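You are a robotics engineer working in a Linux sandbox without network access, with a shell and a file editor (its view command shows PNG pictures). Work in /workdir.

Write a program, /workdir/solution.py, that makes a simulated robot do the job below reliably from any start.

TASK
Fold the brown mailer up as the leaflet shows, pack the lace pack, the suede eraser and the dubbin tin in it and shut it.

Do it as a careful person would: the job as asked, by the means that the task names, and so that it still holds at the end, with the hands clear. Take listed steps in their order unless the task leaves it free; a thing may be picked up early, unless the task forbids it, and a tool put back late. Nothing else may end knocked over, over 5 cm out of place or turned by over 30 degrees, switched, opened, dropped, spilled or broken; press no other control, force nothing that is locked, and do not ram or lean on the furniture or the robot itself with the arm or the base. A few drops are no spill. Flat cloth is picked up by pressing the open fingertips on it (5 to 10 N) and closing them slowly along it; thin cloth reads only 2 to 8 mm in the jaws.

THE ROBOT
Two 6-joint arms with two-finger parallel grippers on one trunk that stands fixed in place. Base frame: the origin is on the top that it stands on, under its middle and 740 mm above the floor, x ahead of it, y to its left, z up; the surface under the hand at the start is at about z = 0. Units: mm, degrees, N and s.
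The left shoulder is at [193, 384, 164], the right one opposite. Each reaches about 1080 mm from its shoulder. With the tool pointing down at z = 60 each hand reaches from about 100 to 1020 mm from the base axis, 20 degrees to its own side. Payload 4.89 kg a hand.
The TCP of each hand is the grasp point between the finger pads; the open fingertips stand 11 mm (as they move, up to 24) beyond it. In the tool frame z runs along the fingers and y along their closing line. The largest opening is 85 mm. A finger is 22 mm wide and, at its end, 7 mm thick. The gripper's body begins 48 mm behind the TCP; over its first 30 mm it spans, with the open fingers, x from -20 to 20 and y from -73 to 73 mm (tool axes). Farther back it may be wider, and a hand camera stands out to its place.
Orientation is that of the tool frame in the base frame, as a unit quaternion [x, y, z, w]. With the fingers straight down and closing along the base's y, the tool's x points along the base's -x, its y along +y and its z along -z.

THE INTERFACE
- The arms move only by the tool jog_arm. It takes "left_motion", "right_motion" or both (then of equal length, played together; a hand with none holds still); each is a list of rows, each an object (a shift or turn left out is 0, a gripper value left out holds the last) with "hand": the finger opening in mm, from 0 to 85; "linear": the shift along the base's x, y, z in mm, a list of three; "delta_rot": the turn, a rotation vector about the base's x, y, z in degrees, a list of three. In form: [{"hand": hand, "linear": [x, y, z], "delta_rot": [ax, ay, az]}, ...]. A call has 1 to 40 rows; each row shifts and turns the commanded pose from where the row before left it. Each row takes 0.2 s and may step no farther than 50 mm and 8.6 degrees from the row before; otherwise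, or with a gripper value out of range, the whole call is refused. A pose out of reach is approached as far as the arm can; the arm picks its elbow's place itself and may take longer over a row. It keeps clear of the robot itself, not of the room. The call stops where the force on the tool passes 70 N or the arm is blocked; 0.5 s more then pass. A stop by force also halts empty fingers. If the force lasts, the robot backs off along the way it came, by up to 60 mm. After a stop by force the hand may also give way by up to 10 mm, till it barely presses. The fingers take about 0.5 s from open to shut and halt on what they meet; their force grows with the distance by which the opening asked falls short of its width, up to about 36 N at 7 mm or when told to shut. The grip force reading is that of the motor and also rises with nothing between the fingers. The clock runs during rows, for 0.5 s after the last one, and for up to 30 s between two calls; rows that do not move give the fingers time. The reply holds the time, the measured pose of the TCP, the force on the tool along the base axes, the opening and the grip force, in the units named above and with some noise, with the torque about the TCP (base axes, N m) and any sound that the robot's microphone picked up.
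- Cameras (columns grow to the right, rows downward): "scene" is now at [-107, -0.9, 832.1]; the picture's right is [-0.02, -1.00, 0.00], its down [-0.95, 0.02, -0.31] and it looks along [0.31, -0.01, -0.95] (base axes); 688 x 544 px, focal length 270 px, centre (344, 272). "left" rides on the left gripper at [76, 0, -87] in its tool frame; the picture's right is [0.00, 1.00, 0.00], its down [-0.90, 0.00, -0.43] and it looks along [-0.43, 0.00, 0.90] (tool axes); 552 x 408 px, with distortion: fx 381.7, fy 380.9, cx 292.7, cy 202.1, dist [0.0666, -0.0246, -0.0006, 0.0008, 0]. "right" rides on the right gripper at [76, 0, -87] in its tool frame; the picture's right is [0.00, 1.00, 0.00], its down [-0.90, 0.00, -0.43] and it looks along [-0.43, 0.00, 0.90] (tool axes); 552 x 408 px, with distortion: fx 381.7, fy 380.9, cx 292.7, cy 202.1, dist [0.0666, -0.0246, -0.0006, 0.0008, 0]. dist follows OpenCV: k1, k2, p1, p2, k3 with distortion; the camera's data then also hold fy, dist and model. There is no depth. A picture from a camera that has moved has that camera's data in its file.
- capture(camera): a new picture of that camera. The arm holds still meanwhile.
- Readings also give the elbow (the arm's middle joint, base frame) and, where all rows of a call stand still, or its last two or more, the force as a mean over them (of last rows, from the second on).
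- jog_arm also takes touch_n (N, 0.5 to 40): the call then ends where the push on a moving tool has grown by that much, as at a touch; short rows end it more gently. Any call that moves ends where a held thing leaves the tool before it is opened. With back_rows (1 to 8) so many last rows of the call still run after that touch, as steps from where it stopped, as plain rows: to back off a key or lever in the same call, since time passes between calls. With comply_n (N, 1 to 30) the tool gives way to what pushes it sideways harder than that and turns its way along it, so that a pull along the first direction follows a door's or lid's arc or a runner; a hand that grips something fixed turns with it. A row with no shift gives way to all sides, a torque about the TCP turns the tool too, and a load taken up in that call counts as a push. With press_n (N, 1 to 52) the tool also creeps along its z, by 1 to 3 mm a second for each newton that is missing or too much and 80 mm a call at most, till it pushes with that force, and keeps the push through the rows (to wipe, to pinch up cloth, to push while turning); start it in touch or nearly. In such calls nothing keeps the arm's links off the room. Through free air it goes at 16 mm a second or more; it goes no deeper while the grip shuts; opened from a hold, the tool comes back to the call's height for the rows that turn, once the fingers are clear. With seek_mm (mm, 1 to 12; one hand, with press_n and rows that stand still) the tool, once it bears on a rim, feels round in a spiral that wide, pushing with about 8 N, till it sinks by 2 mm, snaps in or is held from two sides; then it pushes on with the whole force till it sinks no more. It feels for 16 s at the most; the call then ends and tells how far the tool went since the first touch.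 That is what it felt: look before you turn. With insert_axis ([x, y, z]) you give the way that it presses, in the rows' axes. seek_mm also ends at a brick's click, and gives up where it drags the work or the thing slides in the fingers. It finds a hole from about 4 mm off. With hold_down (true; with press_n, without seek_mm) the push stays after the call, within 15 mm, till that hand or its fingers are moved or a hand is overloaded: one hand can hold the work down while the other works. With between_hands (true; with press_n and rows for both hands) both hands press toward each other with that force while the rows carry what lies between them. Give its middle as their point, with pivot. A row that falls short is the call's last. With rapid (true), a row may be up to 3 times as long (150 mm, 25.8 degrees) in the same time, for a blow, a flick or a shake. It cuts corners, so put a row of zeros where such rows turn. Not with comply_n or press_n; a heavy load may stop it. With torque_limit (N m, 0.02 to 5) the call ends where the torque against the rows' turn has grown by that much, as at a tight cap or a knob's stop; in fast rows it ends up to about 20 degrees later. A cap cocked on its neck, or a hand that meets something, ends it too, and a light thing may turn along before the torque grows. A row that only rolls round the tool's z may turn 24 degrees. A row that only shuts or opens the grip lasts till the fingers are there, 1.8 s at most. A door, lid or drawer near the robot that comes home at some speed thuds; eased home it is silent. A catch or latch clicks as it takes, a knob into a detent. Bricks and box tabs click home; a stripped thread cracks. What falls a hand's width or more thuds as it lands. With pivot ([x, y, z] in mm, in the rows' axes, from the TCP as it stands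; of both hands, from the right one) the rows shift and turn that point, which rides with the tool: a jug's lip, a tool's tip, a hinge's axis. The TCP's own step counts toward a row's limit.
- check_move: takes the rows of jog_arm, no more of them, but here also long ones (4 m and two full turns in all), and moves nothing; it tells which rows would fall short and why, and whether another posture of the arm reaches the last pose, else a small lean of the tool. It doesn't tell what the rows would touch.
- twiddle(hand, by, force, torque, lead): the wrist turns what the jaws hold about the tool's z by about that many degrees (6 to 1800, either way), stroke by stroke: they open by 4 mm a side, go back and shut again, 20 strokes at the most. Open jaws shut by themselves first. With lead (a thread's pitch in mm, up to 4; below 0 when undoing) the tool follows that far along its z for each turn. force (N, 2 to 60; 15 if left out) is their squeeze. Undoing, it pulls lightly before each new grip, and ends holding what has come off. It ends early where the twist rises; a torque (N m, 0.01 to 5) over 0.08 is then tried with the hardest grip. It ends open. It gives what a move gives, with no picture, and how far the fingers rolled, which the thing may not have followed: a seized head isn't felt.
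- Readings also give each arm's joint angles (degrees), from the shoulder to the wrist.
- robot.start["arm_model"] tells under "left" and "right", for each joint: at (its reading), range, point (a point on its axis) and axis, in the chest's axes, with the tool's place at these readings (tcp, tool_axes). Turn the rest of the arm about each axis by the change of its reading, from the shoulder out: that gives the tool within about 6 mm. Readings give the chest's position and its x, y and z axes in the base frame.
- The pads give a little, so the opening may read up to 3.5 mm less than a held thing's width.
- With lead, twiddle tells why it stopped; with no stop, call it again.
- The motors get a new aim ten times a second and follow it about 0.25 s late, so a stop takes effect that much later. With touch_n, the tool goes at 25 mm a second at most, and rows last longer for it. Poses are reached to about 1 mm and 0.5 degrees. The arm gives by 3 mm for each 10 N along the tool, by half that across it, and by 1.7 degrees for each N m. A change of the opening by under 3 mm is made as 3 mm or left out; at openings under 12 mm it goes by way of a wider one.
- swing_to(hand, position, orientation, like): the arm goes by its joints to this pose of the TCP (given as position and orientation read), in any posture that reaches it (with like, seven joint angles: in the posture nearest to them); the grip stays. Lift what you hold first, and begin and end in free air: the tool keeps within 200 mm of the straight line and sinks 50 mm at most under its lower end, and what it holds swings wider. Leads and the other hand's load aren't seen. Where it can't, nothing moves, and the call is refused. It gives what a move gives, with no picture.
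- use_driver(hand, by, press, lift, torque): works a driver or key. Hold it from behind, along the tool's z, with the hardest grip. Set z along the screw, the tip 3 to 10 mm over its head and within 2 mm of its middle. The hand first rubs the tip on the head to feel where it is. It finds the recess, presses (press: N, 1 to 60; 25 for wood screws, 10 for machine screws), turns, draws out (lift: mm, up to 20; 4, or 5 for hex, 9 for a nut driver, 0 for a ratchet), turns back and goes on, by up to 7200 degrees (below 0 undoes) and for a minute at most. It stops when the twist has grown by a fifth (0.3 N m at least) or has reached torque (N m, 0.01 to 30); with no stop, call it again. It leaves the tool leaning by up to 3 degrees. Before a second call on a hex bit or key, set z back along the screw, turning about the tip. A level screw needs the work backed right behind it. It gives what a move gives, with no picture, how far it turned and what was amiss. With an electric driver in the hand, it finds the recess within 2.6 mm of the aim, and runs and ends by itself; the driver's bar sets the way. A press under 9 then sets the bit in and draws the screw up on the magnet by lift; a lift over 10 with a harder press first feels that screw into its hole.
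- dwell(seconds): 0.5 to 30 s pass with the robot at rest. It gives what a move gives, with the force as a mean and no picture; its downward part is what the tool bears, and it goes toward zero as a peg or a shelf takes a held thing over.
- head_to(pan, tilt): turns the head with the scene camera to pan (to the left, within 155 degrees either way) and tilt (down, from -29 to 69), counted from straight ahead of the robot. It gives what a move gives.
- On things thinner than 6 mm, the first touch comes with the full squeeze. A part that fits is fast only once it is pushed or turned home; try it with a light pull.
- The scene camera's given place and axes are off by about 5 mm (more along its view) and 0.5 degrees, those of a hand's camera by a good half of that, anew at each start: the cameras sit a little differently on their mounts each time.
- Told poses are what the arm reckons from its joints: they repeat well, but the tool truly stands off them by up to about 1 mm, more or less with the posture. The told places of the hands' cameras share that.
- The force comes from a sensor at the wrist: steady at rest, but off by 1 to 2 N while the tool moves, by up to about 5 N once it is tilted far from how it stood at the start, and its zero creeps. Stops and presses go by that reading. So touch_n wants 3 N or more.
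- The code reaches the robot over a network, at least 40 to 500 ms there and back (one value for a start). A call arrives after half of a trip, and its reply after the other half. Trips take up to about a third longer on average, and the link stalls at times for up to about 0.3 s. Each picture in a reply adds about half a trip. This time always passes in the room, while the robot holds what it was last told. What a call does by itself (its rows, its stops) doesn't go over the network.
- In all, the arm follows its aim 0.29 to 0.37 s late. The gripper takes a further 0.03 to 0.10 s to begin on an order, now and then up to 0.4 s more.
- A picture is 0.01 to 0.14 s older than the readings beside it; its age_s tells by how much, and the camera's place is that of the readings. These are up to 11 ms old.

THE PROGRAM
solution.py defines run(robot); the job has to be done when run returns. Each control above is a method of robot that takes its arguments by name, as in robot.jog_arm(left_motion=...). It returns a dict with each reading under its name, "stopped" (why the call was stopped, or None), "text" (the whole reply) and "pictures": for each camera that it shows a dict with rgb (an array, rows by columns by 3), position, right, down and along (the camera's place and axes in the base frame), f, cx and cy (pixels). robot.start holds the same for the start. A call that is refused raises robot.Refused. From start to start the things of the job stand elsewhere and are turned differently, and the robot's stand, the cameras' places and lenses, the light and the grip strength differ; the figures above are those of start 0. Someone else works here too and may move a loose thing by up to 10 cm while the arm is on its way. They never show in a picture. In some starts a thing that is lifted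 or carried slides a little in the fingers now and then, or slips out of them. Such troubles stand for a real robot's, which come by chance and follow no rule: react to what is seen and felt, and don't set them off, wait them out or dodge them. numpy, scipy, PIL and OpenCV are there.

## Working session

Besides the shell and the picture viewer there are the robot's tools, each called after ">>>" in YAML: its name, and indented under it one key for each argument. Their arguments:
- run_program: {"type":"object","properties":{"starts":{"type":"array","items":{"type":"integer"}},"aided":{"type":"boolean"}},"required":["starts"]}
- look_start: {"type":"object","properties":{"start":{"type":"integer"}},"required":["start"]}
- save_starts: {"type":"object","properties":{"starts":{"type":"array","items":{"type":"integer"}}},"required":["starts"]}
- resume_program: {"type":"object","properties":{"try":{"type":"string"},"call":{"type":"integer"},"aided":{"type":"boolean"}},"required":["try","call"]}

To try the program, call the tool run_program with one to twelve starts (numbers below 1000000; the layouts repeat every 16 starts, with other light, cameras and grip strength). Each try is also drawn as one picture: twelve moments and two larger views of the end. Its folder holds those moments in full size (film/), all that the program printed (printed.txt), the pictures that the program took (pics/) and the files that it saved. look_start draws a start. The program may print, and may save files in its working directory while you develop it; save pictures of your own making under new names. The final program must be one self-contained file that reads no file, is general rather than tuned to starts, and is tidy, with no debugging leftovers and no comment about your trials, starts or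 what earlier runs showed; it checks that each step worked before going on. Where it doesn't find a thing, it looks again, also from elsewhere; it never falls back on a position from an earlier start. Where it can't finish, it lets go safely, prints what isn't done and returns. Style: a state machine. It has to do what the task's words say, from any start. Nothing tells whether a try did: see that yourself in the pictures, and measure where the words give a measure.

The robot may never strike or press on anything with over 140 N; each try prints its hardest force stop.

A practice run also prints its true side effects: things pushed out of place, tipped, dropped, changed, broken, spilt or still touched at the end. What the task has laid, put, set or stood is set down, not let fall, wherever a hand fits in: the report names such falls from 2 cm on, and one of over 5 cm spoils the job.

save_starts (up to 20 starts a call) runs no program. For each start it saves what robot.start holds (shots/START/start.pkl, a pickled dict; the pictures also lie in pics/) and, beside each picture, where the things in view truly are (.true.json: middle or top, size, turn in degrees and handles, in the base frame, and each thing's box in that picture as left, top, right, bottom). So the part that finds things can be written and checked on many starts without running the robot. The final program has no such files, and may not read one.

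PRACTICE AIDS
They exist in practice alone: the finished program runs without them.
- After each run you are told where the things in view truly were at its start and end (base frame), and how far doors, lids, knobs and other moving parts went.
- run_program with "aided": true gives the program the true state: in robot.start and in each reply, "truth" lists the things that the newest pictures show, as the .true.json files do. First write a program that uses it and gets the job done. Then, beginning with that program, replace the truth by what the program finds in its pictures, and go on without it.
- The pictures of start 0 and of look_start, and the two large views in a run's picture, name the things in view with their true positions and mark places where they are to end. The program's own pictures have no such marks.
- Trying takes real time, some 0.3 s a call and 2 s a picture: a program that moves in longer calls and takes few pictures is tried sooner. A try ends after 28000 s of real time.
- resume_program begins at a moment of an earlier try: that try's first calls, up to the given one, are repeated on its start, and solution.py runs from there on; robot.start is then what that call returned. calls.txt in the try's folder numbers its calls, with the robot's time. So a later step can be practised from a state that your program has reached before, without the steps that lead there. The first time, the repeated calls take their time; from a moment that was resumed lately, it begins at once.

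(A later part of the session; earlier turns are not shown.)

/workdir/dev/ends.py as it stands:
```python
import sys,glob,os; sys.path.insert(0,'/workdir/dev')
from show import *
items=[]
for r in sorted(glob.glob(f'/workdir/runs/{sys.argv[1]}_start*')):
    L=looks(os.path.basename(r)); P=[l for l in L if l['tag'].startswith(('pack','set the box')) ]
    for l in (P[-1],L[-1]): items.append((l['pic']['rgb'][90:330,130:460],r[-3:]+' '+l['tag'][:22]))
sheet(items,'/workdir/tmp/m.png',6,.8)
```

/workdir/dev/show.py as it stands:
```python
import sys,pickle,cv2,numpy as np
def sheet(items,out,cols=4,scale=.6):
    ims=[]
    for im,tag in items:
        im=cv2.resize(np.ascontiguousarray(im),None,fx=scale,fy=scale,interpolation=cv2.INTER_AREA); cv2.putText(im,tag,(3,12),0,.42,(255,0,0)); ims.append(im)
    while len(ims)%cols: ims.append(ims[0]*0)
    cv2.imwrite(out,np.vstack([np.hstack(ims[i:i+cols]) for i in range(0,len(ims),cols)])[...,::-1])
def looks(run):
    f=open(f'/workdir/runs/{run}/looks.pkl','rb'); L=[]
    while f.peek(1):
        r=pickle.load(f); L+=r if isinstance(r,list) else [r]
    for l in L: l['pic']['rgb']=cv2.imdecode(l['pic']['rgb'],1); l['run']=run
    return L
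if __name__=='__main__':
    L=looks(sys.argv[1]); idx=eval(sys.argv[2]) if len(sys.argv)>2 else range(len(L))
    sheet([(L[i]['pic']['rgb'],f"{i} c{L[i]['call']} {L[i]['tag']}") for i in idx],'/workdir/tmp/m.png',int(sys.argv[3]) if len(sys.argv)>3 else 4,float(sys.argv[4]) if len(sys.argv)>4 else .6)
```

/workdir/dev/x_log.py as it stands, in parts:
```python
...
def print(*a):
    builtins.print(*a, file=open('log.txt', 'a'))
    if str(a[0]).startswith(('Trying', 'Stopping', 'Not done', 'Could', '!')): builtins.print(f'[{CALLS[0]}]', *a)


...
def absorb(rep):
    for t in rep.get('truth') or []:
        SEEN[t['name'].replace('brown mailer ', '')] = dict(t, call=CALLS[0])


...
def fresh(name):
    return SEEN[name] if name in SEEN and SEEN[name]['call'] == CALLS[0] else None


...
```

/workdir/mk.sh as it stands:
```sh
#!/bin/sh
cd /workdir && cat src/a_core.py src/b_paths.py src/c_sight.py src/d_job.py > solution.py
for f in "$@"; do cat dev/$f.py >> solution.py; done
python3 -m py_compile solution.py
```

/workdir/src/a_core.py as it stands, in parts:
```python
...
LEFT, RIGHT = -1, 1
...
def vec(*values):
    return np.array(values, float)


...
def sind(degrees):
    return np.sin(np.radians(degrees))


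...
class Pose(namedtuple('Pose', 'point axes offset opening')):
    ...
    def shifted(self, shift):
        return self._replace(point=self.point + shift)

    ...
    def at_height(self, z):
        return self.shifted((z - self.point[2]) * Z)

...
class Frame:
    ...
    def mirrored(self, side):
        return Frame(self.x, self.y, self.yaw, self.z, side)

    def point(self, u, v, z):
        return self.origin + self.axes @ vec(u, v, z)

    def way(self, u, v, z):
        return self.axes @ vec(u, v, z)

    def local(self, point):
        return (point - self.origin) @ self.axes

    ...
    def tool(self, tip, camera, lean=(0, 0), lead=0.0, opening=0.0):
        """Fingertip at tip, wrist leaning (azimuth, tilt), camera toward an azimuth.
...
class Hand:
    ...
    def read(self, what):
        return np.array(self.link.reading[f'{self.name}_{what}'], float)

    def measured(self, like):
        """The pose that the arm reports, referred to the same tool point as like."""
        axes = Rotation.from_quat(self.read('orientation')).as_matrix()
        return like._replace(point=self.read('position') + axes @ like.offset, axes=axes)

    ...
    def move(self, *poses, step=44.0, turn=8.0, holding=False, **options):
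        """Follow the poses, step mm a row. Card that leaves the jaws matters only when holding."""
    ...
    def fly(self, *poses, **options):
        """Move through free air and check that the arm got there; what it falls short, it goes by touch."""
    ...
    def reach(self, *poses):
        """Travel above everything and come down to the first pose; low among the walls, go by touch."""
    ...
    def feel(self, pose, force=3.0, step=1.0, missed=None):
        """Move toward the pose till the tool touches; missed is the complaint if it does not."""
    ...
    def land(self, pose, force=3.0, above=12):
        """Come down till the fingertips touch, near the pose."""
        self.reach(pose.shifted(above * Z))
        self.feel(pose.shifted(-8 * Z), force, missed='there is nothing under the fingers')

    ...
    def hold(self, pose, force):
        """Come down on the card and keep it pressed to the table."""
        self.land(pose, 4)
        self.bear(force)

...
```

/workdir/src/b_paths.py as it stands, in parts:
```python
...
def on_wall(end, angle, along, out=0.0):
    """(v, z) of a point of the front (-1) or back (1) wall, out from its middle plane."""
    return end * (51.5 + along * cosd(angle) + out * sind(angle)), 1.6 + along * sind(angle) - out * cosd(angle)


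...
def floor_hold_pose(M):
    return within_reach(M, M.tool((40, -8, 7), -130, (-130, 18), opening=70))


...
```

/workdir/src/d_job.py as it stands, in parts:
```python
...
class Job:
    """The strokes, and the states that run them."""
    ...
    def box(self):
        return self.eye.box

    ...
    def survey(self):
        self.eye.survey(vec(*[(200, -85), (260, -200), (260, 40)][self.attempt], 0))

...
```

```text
truly, parts that move: door lever turns from 0 (shut) to 40 (open) degrees: -0 at the start, -0 to -0 on the way, -0 at the end; brown mailer tuck flap turns from 90 (shut) to 0 (open) degrees: -0 at the start, -2.6 to 117.5 on the way, 88.2 at the end; brown mailer lid turns from 90 (shut) to 0 (open) degrees: -0 at the start, -16 to 91.5 on the way, 91.5 at the end; brown mailer right lid wing turns from 90 (shut) to 0 (open) degrees: 0 at the start, 0 to 172 on the way, 89.2 at the end; brown mailer left lid wing turns from 90 (shut) to 0 (open) degrees: 0 at the start, -0.1 to 172 on the way, 89.2 at the end; brown mailer back wall turns from 90 (shut) to 0 (open) degrees: -0 at the start, -0 to 149.9 on the way, 91 at the end; brown mailer right back ear turns from 90 (shut) to 0 (open) degrees: 0 at the start, -30 to 167.2 on the way, 89.5 at the end; brown mailer left back ear turns from 90 (shut) to 0 (open) degrees: 0 at the start, -30 to 90 on the way, 89.5 at the end
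[585] !   lid z 74.3
[589] !   repeats {'lift the lid off the table': 6, 'make room round the mailer': 3}

start 222: the program ran to its end; ended at 1162 s after 485 calls; force stops 0; side effects: none; picture: runs/065_start222/film.png
truly, at the start (base frame, mm): brown mailer middle [147.0, -128.0, 2.0], turned -128.0 degrees; lace pack middle [189.0, 243.0, 12.0], turned -92.0 degrees; brown mailer inside top [150.0, -131.0, 3.0], turned -128.0 degrees; suede eraser middle [133.0, 243.0, 12.0], turned -87.0 degrees; dubbin tin middle [65.0, 243.0, 13.0], turned -90.0 degrees; mailer leaflet middle [569.0, -101.0, 133.0], turned -93.0 degrees; door lever middle [664.0, 661.0, 281.0], turned to -0.0 degrees (shut 0.0, open 40.0); orange t-shirt middle [351.0, 300.0, 30.0], its own corners (two of the hem, then the upper outer ends) [[274.0, 321.0, 2.0], [340.0, 271.0, 4.0], [339.0, 214.0, 1.0], [296.0, 389.0, 1.0]], the middle of its top edge [450.0, 275.0, 9.0], 18% lying open; brown mailer left inner wall middle [273.0, 35.0, 2.0], turned to 0.0 degrees (shut 90.0, open 0.0); brown mailer left lid wing middle [350.0, -152.0, 2.0], turned to 0.0 degrees (shut 90.0, open 0.0); brown mailer left wall top middle [249.0, 4.0, 2.0], turned to 0.0 degrees (shut 90.0, open 0.0); brown mailer left back ear middle [282.0, -96.0, 2.0], turned to 0.0 degrees (shut 90.0, open 0.0); brown mailer left outer wall middle [224.0, -29.0, 2.0], turned to -0.0 degrees (shut 90.0, open 0.0); brown mailer lid middle [287.0, -236.0, 2.0], turned to -0.0 degrees (shut 90.0, open 0.0); brown mailer left front ear middle [143.0, 10.0, 2.0], turned to -0.0 degrees (shut 90.0, open 0.0); brown mailer back wall middle [217.0, -183.0, 2.0], turned to -0.0 degrees (shut 90.0, open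 0.0)
truly, at the end (base frame, mm): orange t-shirt middle [351.0, 300.0, 30.0], its own corners (two of the hem, then the upper outer ends) [[274.0, 321.0, 2.0], [340.0, 271.0, 4.0], [339.0, 214.0, 1.0], [296.0, 389.0, 1.0]], the middle of its top edge [450.0, 275.0, 9.0], 18% lying open; brown mailer left wall top middle [304.0, 65.0, 77.0], turned to 90.7 degrees (shut 90.0, open 0.0); brown mailer left lid wing middle [308.0, 58.0, 47.0], turned to 89.2 degrees (shut 90.0, open 0.0); brown mailer left outer wall middle [303.0, 69.0, 39.0], turned to 89.6 degrees (shut 90.0, open 0.0); brown mailer left inner wall middle [304.0, 62.0, 40.0], turned to 88.7 degrees (shut 90.0, open 0.0); yellow t-shirt middle [317.0, -507.0, 30.0], its own corners (two of the hem, then the upper outer ends) [[283.0, -579.0, 2.0], [343.0, -523.0, 4.0], [399.0, -533.0, 1.0], [220.0, -545.0, 1.0]], the middle of its top edge [359.0, -414.0, 9.0], 18% lying open; brown mailer right wall top middle [328.0, -103.0, 76.0], turned to 93.3 degrees (shut 90.0, open 0.0); brown mailer lid middle [316.0, -19.0, 74.0], turned to 91.5 degrees (shut 90.0, open 0.0); brown mailer right outer wall middle [329.0, -106.0, 39.0], turned to 89.7 degrees (shut 90.0, open 0.0); brown mailer right lid wing middle [330.0, -95.0, 47.0], turned to 89.2 degrees (shut 90.0, open 0.0); brown mailer right inner wall middle [328.0, -99.0, 40.0], turned to 86.1 degrees (shut 90.0, open 0.0); brown mailer back wall middle [366.0, -12.0, 39.0], turned to 91.0 degrees (shut 90.0, open 0.0); goods tray middle [122.0, 243.0, 6.0], turned -90.0 degrees; brown mailer tuck flap middle [268.0, -26.0, 38.0], turned to 88.2 degrees (shut 90.0, open 0.0); brown mailer front wall middle [265.0, -26.0, 39.0], turned to 89.3 degrees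 (shut 90.0, open 0.0); mailer leaflet middle [569.0, -101.0, 133.0], turned -93.0 degrees
truly, parts that move: door lever turns from 0 (shut) to 40 (open) degrees: -0 at the start, -0 to -0 on the way, -0 at the end; brown mailer left inner wall turns from 90 (shut) to 0 (open) degrees: 0 at the start, 0 to 100.9 on the way, 88.7 at the end; brown mailer left lid wing turns from 90 (shut) to 0 (open) degrees: 0 at the start, 0 to 172 on the way, 89.2 at the end; brown mailer left wall top turns from 90 (shut) to 0 (open) degrees: 0 at the start, 0 to 98.7 on the way, 90.7 at the end; brown mailer left back ear turns from 90 (shut) to 0 (open) degrees: 0 at the start, -29.4 to 90 on the way, 89.5 at the end; brown mailer left outer wall turns from 90 (shut) to 0 (open) degrees: -0 at the start, -0.2 to 90.3 on the way, 89.6 at the end; brown mailer lid turns from 90 (shut) to 0 (open) degrees: -0 at the start, -17.1 to 91.5 on the way, 91.5 at the end; brown mailer left front ear turns from 90 (shut) to 0 (open) degrees: -0 at the start, -37.3 to 172 on the way, 89.5 at the end
[480] !   lid z 74.6
[484] !   repeats {'make room round the mailer': 3}

start 223: the program ran to its end; ended at 1273 s after 507 calls; force stops 0; side effects: none; picture: runs/065_start223/film.png
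truly, at the start (base frame, mm): brown mailer middle [165.0, -76.0, 2.0], turned -104.0 degrees; lace pack middle [183.0, 271.0, 12.0], turned -88.0 degrees; brown mailer inside top [169.0, -77.0, 3.0], turned -104.0 degrees; suede eraser middle [127.0, 267.0, 12.0], turned -83.0 degrees; dubbin tin middle [59.0, 262.0, 13.0], turned -86.0 degrees; mailer leaflet middle [562.0, -31.0, 133.0], turned -86.0 degrees; brown mailer left lid wing middle [361.0, -18.0, 2.0], turned to 0.0 degrees (shut 90.0, open 0.0); brown mailer left back ear middle [277.0, 7.0, 2.0], turned to 0.0 degrees (shut 90.0, open 0.0); brown mailer tuck flap middle [417.0, -140.0, 2.0], turned to -0.0 degrees (shut 90.0, open 0.0); brown mailer lid middle [336.0, -120.0, 2.0], turned to -0.0 degrees (shut 90.0, open 0.0); orange t-shirt middle [351.0, 300.0, 30.0], its own corners (two of the hem, then the upper outer ends) [[274.0, 321.0, 2.0], [340.0, 271.0, 4.0], [339.0, 214.0, 1.0], [296.0, 389.0, 1.0]], the middle of its top edge [450.0, 275.0, 9.0], 18% lying open; brown mailer left inner wall middle [216.0, 124.0, 2.0], turned to 0.0 degrees (shut 90.0, open 0.0); brown mailer left wall top middle [206.0, 86.0, 2.0], turned to 0.0 degrees (shut 90.0, open 0.0); brown mailer back wall middle [252.0, -98.0, 2.0], turned to -0.0 degrees (shut 90.0, open 0.0); brown mailer left outer wall middle [196.0, 46.0, 2.0], turned to -0.0 degrees (shut 90.0, open 0.0)
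truly, at the end (base frame, mm): orange t-shirt middle [351.0, 300.0, 30.0], its own corners (two of the hem, then the upper outer ends) [[274.0, 321.0, 2.0], [340.0, 271.0, 4.0], [339.0, 214.0, 1.0], [296.0, 389.0, 1.0]], the middle of its top edge [450.0, 275.0, 9.0], 18% lying open; brown mailer left wall top middle [302.0, 64.0, 77.0], turned to 90.3 degrees (shut 90.0, open 0.0); brown mailer left outer wall middle [301.0, 68.0, 39.0], turned to 89.6 degrees (shut 90.0, open 0.0); yellow t-shirt middle [317.0, -507.0, 30.0], its own corners (two of the hem, then the upper outer ends) [[283.0, -579.0, 2.0], [344.0, -522.0, 4.0], [400.0, -533.0, 1.0], [220.0, -545.0, 1.0]], the middle of its top edge [359.0, -414.0, 9.0], 18% lying open; brown mailer left inner wall middle [302.0, 61.0, 40.0], turned to 89.1 degrees (shut 90.0, open 0.0); brown mailer right wall top middle [325.0, -104.0, 77.0], turned to 89.8 degrees (shut 90.0, open 0.0); brown mailer lid middle [314.0, -20.0, 74.0], turned to 91.5 degrees (shut 90.0, open 0.0); brown mailer right outer wall middle [326.0, -108.0, 39.0], turned to 89.6 degrees (shut 90.0, open 0.0); brown mailer right lid wing middle [327.0, -96.0, 47.0], turned to 89.2 degrees (shut 90.0, open 0.0); brown mailer right inner wall middle [325.0, -101.0, 40.0], turned to 89.6 degrees (shut 90.0, open 0.0); brown mailer back wall middle [364.0, -13.0, 39.0], turned to 91.0 degrees (shut 90.0, open 0.0); goods tray middle [115.0, 266.0, 6.0], turned -86.0 degrees; brown mailer tuck flap middle [265.0, -27.0, 38.0], turned to 88.2 degrees (shut 90.0, open 0.0); brown mailer front wall middle [262.0, -27.0, 39.0], turned to 89.3 degrees (shut 90.0, open 0.0); folded blue t-shirt middle [571.0, -503.0, 31.0], turned -89.0 degrees; mailer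 leaflet middle [562.0, -31.0, 133.0], turned -86.0 degrees
truly, parts that move: brown mailer left lid wing turns from 90 (shut) to 0 (open) degrees: 0 at the start, 0 to 171.2 on the way, 89.2 at the end; brown mailer left back ear turns from 90 (shut) to 0 (open) degrees: 0 at the start, -32.7 to 90 on the way, 89.5 at the end; brown mailer tuck flap turns from 90 (shut) to 0 (open) degrees: -0 at the start, -1.3 to 120.3 on the way, 88.2 at the end; brown mailer lid turns from 90 (shut) to 0 (open) degrees: -0 at the start, -16.6 to 91.5 on the way, 91.5 at the end; brown mailer left inner wall turns from 90 (shut) to 0 (open) degrees: 0 at the start, -0.1 to 110.2 on the way, 89.1 at the end; brown mailer left wall top turns from 90 (shut) to 0 (open) degrees: 0 at the start, 0 to 99.3 on the way, 90.3 at the end; brown mailer back wall turns from 90 (shut) to 0 (open) degrees: -0 at the start, -0 to 150.4 on the way, 91 at the end; brown mailer left outer wall turns from 90 (shut) to 0 (open) degrees: -0 at the start, -0.2 to 90.3 on the way, 89.6 at the end
[502] !   lid z 74.8
[506] !   repeats {'lift the lid off the table': 2, 'make room round the mailer': 3}
```

```bash
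cd /workdir; python3 dev/ends.py 065; cat runs/065_start214/log.txt | cut -c1-200; echo; head -14 runs/065_start221/log.txt | cut -c1-200
```

```text
[15] 29s find the mailer: (167,-69,-126) ag0.96
    mount [1.7, 1.92, -4.96, -0.09, -0.07, 0.0] /workdir/runs/065_start214
  [35] stop: stopped in row 3 (right hand): the held thing left the tool; the comma
[38] 93s lift the lid off the table: (167,-65,-127) ag0.74 BW=24
[46] 117s make room round the mailer: (205,-101,-125) ag0.72
[54] 139s make room round the mailer: (209,-110,-124) ag0.77
[71] 189s make room round the mailer: (214,-109,-83) ag0.09 BW=21
  [89] stop: stopped in row 3 (right hand): the held thing left the tool; the comma
[92] 248s raise the lid: (213,-106,-84) ag0.86 BW=43
[115] 309s fold the back wall: (213,-101,-85) ag0.83 BW=84 LBE=-14 RBE=-14
[125] 333s move the mailer out: (273,-80,-72) ag0.88
[149] 399s raise the front wall: (276,-81,-74) ag0.81 FW=25
[170] 454s fold the front wall: (277,-76,-74) ag0.81 FW=87 LFE=-18 RFE=-18
[194] 525s fold the right ears in: (295,-85,-93) ag0.65 BW=78 RBE=64 RFE=91
[215] 589s fold the left ears in: (295,-85,-93) ag0.84 LBE=62 LFE=91
[227] 623s start the left wall: (296,-84,-93) ag0.88 BW=71 LOW=23
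  [236] stop: stopped in row 39 (left hand): the held thing left the tool; the comma
  [248] heard: click
[258] 701s lock the left wall: (292,-82,-94) ag0.89
[276] 751s tuck the right back ear in: (290,10,-85) ag0.87 RBE=84
[289] 786s start the right wall: (291,10,-85) ag0.85 ROW=21
  [297] stop: stopped in row 39 (right hand): the held thing left the tool; the comm
[320] 868s lock the right wall: (291,9,-85) ag0.84 ROW=89 RWT=54 RIW=52
[348] 936s lock the right wall: (292,10,-85) ag0.83
  [365] heard: click
[376] 1004s lock the right wall: (291,8,-86) ag0.88
[387] 1030s set the box ready: (315,-20,-82) ag0.83
    [402] overhang [-0.2 -2.3] ag1.00 
[411] 1080s pack the lace pack: (315,-20,-82) ag0.85
    in box lace[-53.4   2. ]2
    [427] overhang [0.1 0.9] ag0.76 
[436] 1131s pack the suede eraser: (315,-20,-82) ag0.84
    in box lace[-55.    2.5]-2 sued[51.5  0.6]-1
    [451] overhang [ 0.9 -2.2] ag1.00 
[460] 1178s pack the dubbin tin: (315,-20,-82) ag0.83
    in box lace[-53.6   3.2]2 sued[52.4  0.7]0 dubb[0.1 3.8]82
[475] 1223s fold the left wing: (316,-20,-83) ag0.89 LLW=91
[493] 1269s fold the right wing: (315,-20,-83) ag0.90 RLW=91
[513] 1319s fold the tuck flap: (315,-21,-83) ag0.77 L=-5 TF=50
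[533] 1376s tuck the lid in: (315,-22,-83) ag1.00 L=83 TF=89
!   lid z 74.4
[539] 1396s press the lid home: (315,-21,-83) ag0.98
!   repeats {'make room round the mailer': 3, 'lock the right wall': 3}

[17] 30s find the mailer: (144,-105,-70) ag0.86
    mount [-0.05, 0.03, 3.07, -0.08, -0.23, -0.0] /workdir/runs/065_start221
  [36] stop: stopped in row 2 (right hand): the held thing left the tool; the comma
[40] 93s lift the lid off the table: (144,-104,-70) ag0.87
  [59] stop: stopped in row 2 (right hand): the held thing left the tool; the comma
[63] 156s lift the lid off the table: (141,-104,-71) ag0.87
  [84] stop: stopped in row 2 (right hand): the held thing left the tool; the comma
[88] 220s lift the lid off the table: (140,-103,-72) ag0.86
  [107] stop: stopped in row 3 (right hand): the held thing left the tool; the comma
[111] 283s lift the lid off the table: (139,-103,-72) ag0.88
  [130] stop: stopped in row 3 (right hand): the held thing left the tool; the comma
[134] 346s lift the lid off the table: (138,-102,-73) ag0.86 BW=13
  [151] stop: stopped in row 3 (right hand): the held thing left the tool; the comma
[155] 402s lift the lid off the table: (136,-101,-73) ag0.89 BW=42
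```

View /workdir/tmp/m.png

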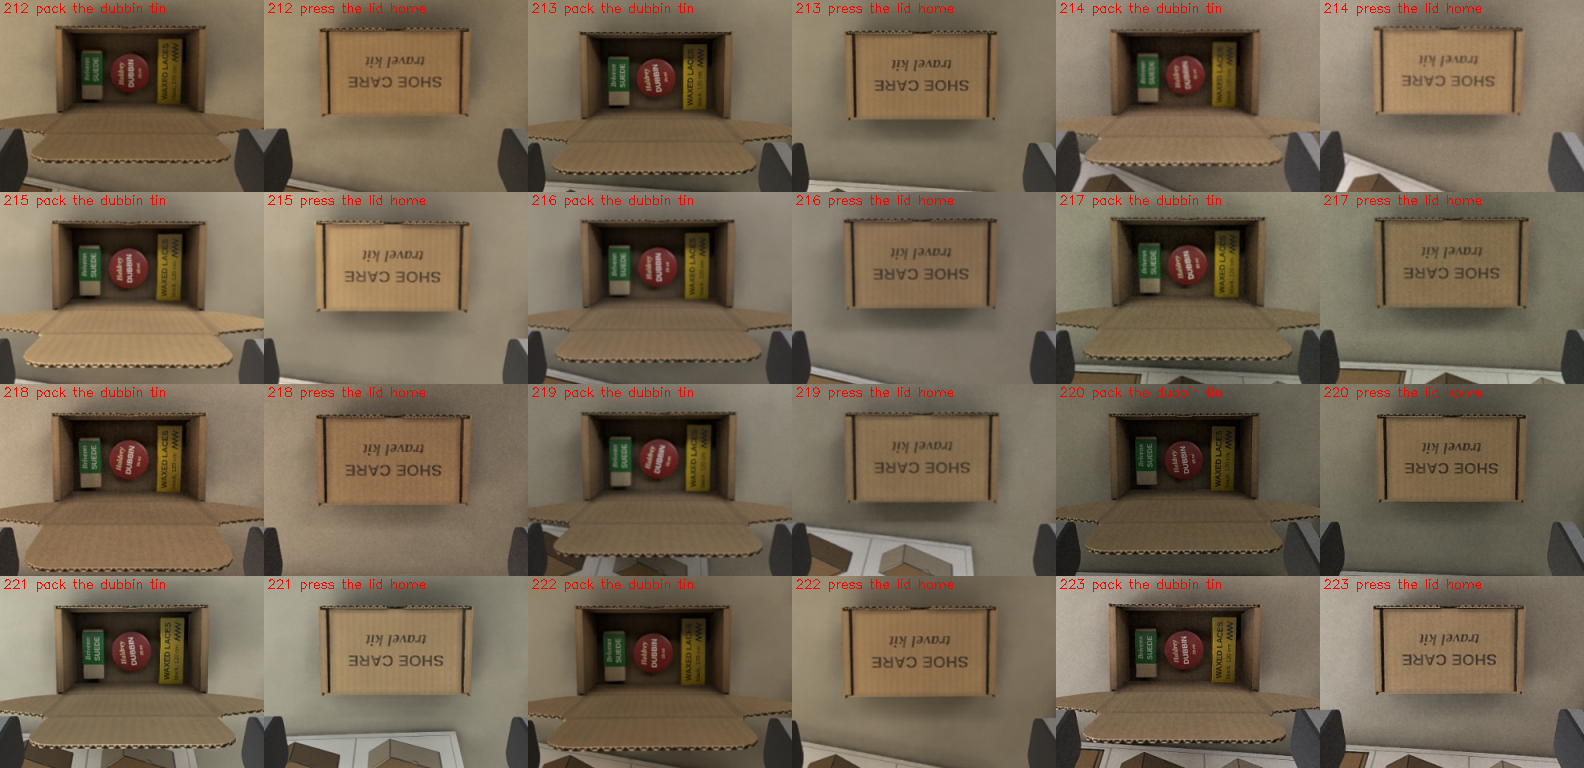

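```bash
cd /workdir; for d in runs/0{59,60,61,62,65}_*; do [ -f $d/log.txt ] && echo "$(basename $d) $(grep 'find the mailer' $d/log.txt | head -1 | grep -o '([-0-9,]*)') n=$(grep -c 'lift the lid off the table:' $d/log.txt) $(grep 'lift the lid off the table:' $d/log.txt | grep -o 'BW=[-0-9/]*' | tr '\n' ' ') | $(grep 'raise the lid:' $d/log.txt | sed 's/.*ag[0-9.]*//' | tr '\n' ';')"; done | sort -t'(' -k2 | cut -c1-120; sed -n 14,45p runs/065_start221/calls.txt | tr '\n' ';'
```

```text
065_start218 (100,-146,-99) n=2 BW=3 BW=37  | 
061_start202 (101,-146,-99) n=1 BW=23  |  BW=43;
060_start170 (101,-148,-99) n=1 BW=27/26  |  BW=44/43;
059_start170 (102,-147,-99) n=1 BW=29/27  | 
065_start215 (108,-129,-95) n=1 BW=27  |  BW=44;
060_start167 (108,-130,-95) n=2 BW=29/28  | 
059_start167 (109,-130,-95) n=1 BW=26/25  |  BW=43/42;
061_start203 (128,-126,-83) n=2 BW=40  | 
065_start219 (129,-126,-83) n=1 BW=39  | 
065_start212 (136,-126,-79) n=2 BW=40  | 
059_start164 (137,-126,-79) n=1 BW=39/38  | 
060_start164 (137,-126,-79) n=1 BW=39/38  | 
062_start180 (137,-126,-79) n=3 BW=7/9 BW=41/40  | 
062_start189 (143,-105,-70) n=1 BW=39/38  | 
065_start221 (144,-105,-70) n=6 BW=13 BW=42  | 
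061_start205 (144,-106,-70) n=2 BW=39  | 
059_start174 (146,-128,-127) n=1 BW=24/24  |  BW=43/42;
060_start174 (146,-128,-128) n=1 BW=23/24  |  BW=43/42;
062_start190 (146,-128,-128) n=1 BW=25/23  |  BW=43/42;
061_start206 (146,-129,-127) n=1 BW=24  |  BW=43;
065_start222 (147,-128,-127) n=1 BW=25  |  BW=41;
061_start201 (149,-105,-107) n=2 BW=3 BW=33  | 
065_start213 (149,-124,-92) n=1 BW=39  | 
059_start165 (149,-124,-92) n=1 BW=39/38  | 
060_start165 (149,-124,-92) n=2 BW=41/40  | 
065_start217 (151,-105,-106) n=2 BW=32  |  BW=44;
060_start160 (151,-125,-92) n=1 BW=39/38  | 
059_start160 (151,-126,-92) n=2 BW=39/38  | 
061_start208 (152,-126,-93) n=1 BW=39  | 
062_start178 (152,-85,-69) n=1 BW=39/39  | 
061_start210 (152,-85,-69) n=3 BW=41  | 
059_start162 (153,-85,-69) n=1 BW=39/38  | 
060_start162 (153,-85,-69) n=1 BW=39/38  | 
059_start161 (160,-93,-93) n=1 BW=38/38  | 
060_start161 (160,-93,-93) n=1 BW=38/38  | 
061_start209 (160,-95,-93) n=1 BW=38  | 
061_start211 (161,-84,-59) n=2 BW=25  |  BW=44;
060_start163 (161,-84,-59) n=2 BW=30/30  | 
059_start163 (161,-84,-59) n=2 BW=38/37  | 
062_start179 (162,-84,-59) n=1 BW=38/38  | 
065_start223 (164,-75,-104) n=2 BW=32  |  BW=46;
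062_start191 (164,-77,-104) n=1 BW=27/27  |  BW=44/44;
061_start207 (165,-76,-104) n=1 BW=29  |  BW=44;
060_start175 (165,-76,-104) n=1 BW=29/30  |  BW=43/42;
059_start175 (165,-76,-104) n=2 BW=30/31  |  BW=43/42;
065_start214 (167,-69,-126) n=1 BW=24  |  BW=43;
062_start182 (167,-70,-125) n=1 BW=22/22  |  BW=43/42;
060_start166 (167,-70,-125) n=1 BW=23/23  |  BW=44/41;
059_start166 (167,-70,-125) n=1 BW=23/24  |  BW=43/41;
061_start204 (169,-10,-122) n=2 BW=23  |  BW=41;
062_start188 (169,-8,-122) n=1 BW=24/23  |  BW=42/42;
065_start220 (170,-10,-122) n=2 BW=23  |  BW=41;
060_start172 (171,-9,-122) n=1 BW=24/24  |  BW=43/41;
059_start172 (171,-9,-122) n=1 BW=24/24  |  BW=43/42;
061_start200 (172,-50,-82) n=2 BW=41  | 
065_start216 (174,-50,-82) n=1 BW=39  | 
14 24.1 s jog_arm;15 28.0 s jog_arm;16 29.5 s jog_arm;17 29.6 s capture;18 33.3 s jog_arm;19 37.2 s jog_arm;20 40.7 s jog_arm;21 43.2 s jog_arm;22 45.9 s jog_arm;23 50.0 s jog_arm;24 53.2 s jog_arm;25 54.1 s jog_arm;26 58.6 s jog_arm;27 59.9 s jog_arm;28 68.6 s jog_arm;29 77.3 s jog_arm;30 78.4 s jog_arm;31 80.3 s jog_arm;32 81.4 s jog_arm;33 82.7 s jog_arm;34 83.8 s jog_arm;35 85.6 s jog_arm;36 87.0 s jog_arm;37 88.1 s jog_arm;38 90.2 s jog_arm;39 92.9 s jog_arm;40 93.0 s capture;41 96.7 s jog_arm;42 100.6 s jog_arm;43 104.5 s jog_arm;44 106.4 s jog_arm;45 109.1 s jog_arm;
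```

```bash
cd /workdir; cat > dev/t30.py <<'EOF'


def tr(name):
    t = fresh(name); return t['now'] if t else np.nan

def trial(job, tag, dz=0.35, force=7, inward=(0, -2, -2.5), angles=(0, 2, 4, 6, 8, 10), at=196.5):
    M, L = job.box.mirrored(LEFT), job.left; way = M.way(-1, 0, 0)
    pose = M.tool((85, 51.5 + at, 0), 0, lead=-11)
    if L.aim.point[2] < 50: L.fly(pose.at_height(6)); L.feel(pose.at_height(-8), 3)
    else: L.land(pose)
    z0 = L.aim.point[2]; f0 = L.read('wrist_force')
    L.move(L.aim.shifted(dz * Z)); z1 = L.measured(L.aim).point[2]
    idle = L.read('wrist_force')
    L.feel(L.aim.shifted(23 * way), step=0.7); u0 = M.local(L.aim.point); fs = []
    for _ in range(6):
        lack = force + (L.read('wrist_force') - idle) @ way; fs.append(round(float(force - lack), 1))
        if lack < 1: break
        L.move(L.aim.shifted(way * np.clip(0.4 * lack, 0.8, 2.5)), step=1)
    f1 = (L.read('wrist_force') - idle) @ M.axes; u1 = M.local(L.measured(L.aim).point)
    start = M.local(L.aim.point)
    def arc(a):
        w = vec(*on_wall(1, a, at - 3, 1.3)) - on_wall(1, 0, at - 3, 1.3)
        return M.tool(start + vec(np.interp(a, [0, 8, 50], inward), *w), 0, lead=-11)
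    L.move(*map(arc, angles))
    f2 = (L.read('wrist_force') - idle) @ M.axes; b, l, f = tr('back wall'), tr('lid'), tr('tuck flap')
    h = 75.5 * sind(b) + 99.5 * sind(b + l) + (at - 175) * sind(b + l + f); slip = L.measured(L.aim).point[2] - z1 - h
    builtins.print(f'{tag:6s} z0 {z0:.2f} z1 {z1 - z0:.2f} fz0 {f0[2] - idle[2]:.1f} touch u{u0[0]:.1f} z{u0[2] - z0:.2f} F{fs} u{u1[0] - u0[0]:.1f} z{u1[2] - z0:.2f} f1{f1} f2{f2} BW{b:.1f} slip {slip:.1f}', 'FAIL' * (not slip < 4))
    if slip < 4: L.move(*map(arc, [8, 6, 4, 2, 1]))
    L.move(L.aim.shifted(M.way(16, 0, 0)), step=8)


def run(robot):
    job = Job(robot); JOB[:] = [job]; job.survey()
    job.right.hold(floor_hold_pose(job.box), 50)
    job.left.reach(job.box.mirrored(LEFT).tool((85, 248, 60), 0, lead=-11))
    absorb(robot.capture(camera='left'))
    for tag, kw in VARIANTS:
        try: trial(job, tag, **kw)
        except Failed as f: builtins.print(tag, f); break

VARIANTS = [('A', {}), ('A', {}), ('dz0', dict(dz=0)), ('f9', dict(force=9)), ('A', {}), ('dz0', dict(dz=0)), ('f5', dict(force=5))]
EOF
./mk.sh x_log t30
```

```text
(no output)
```

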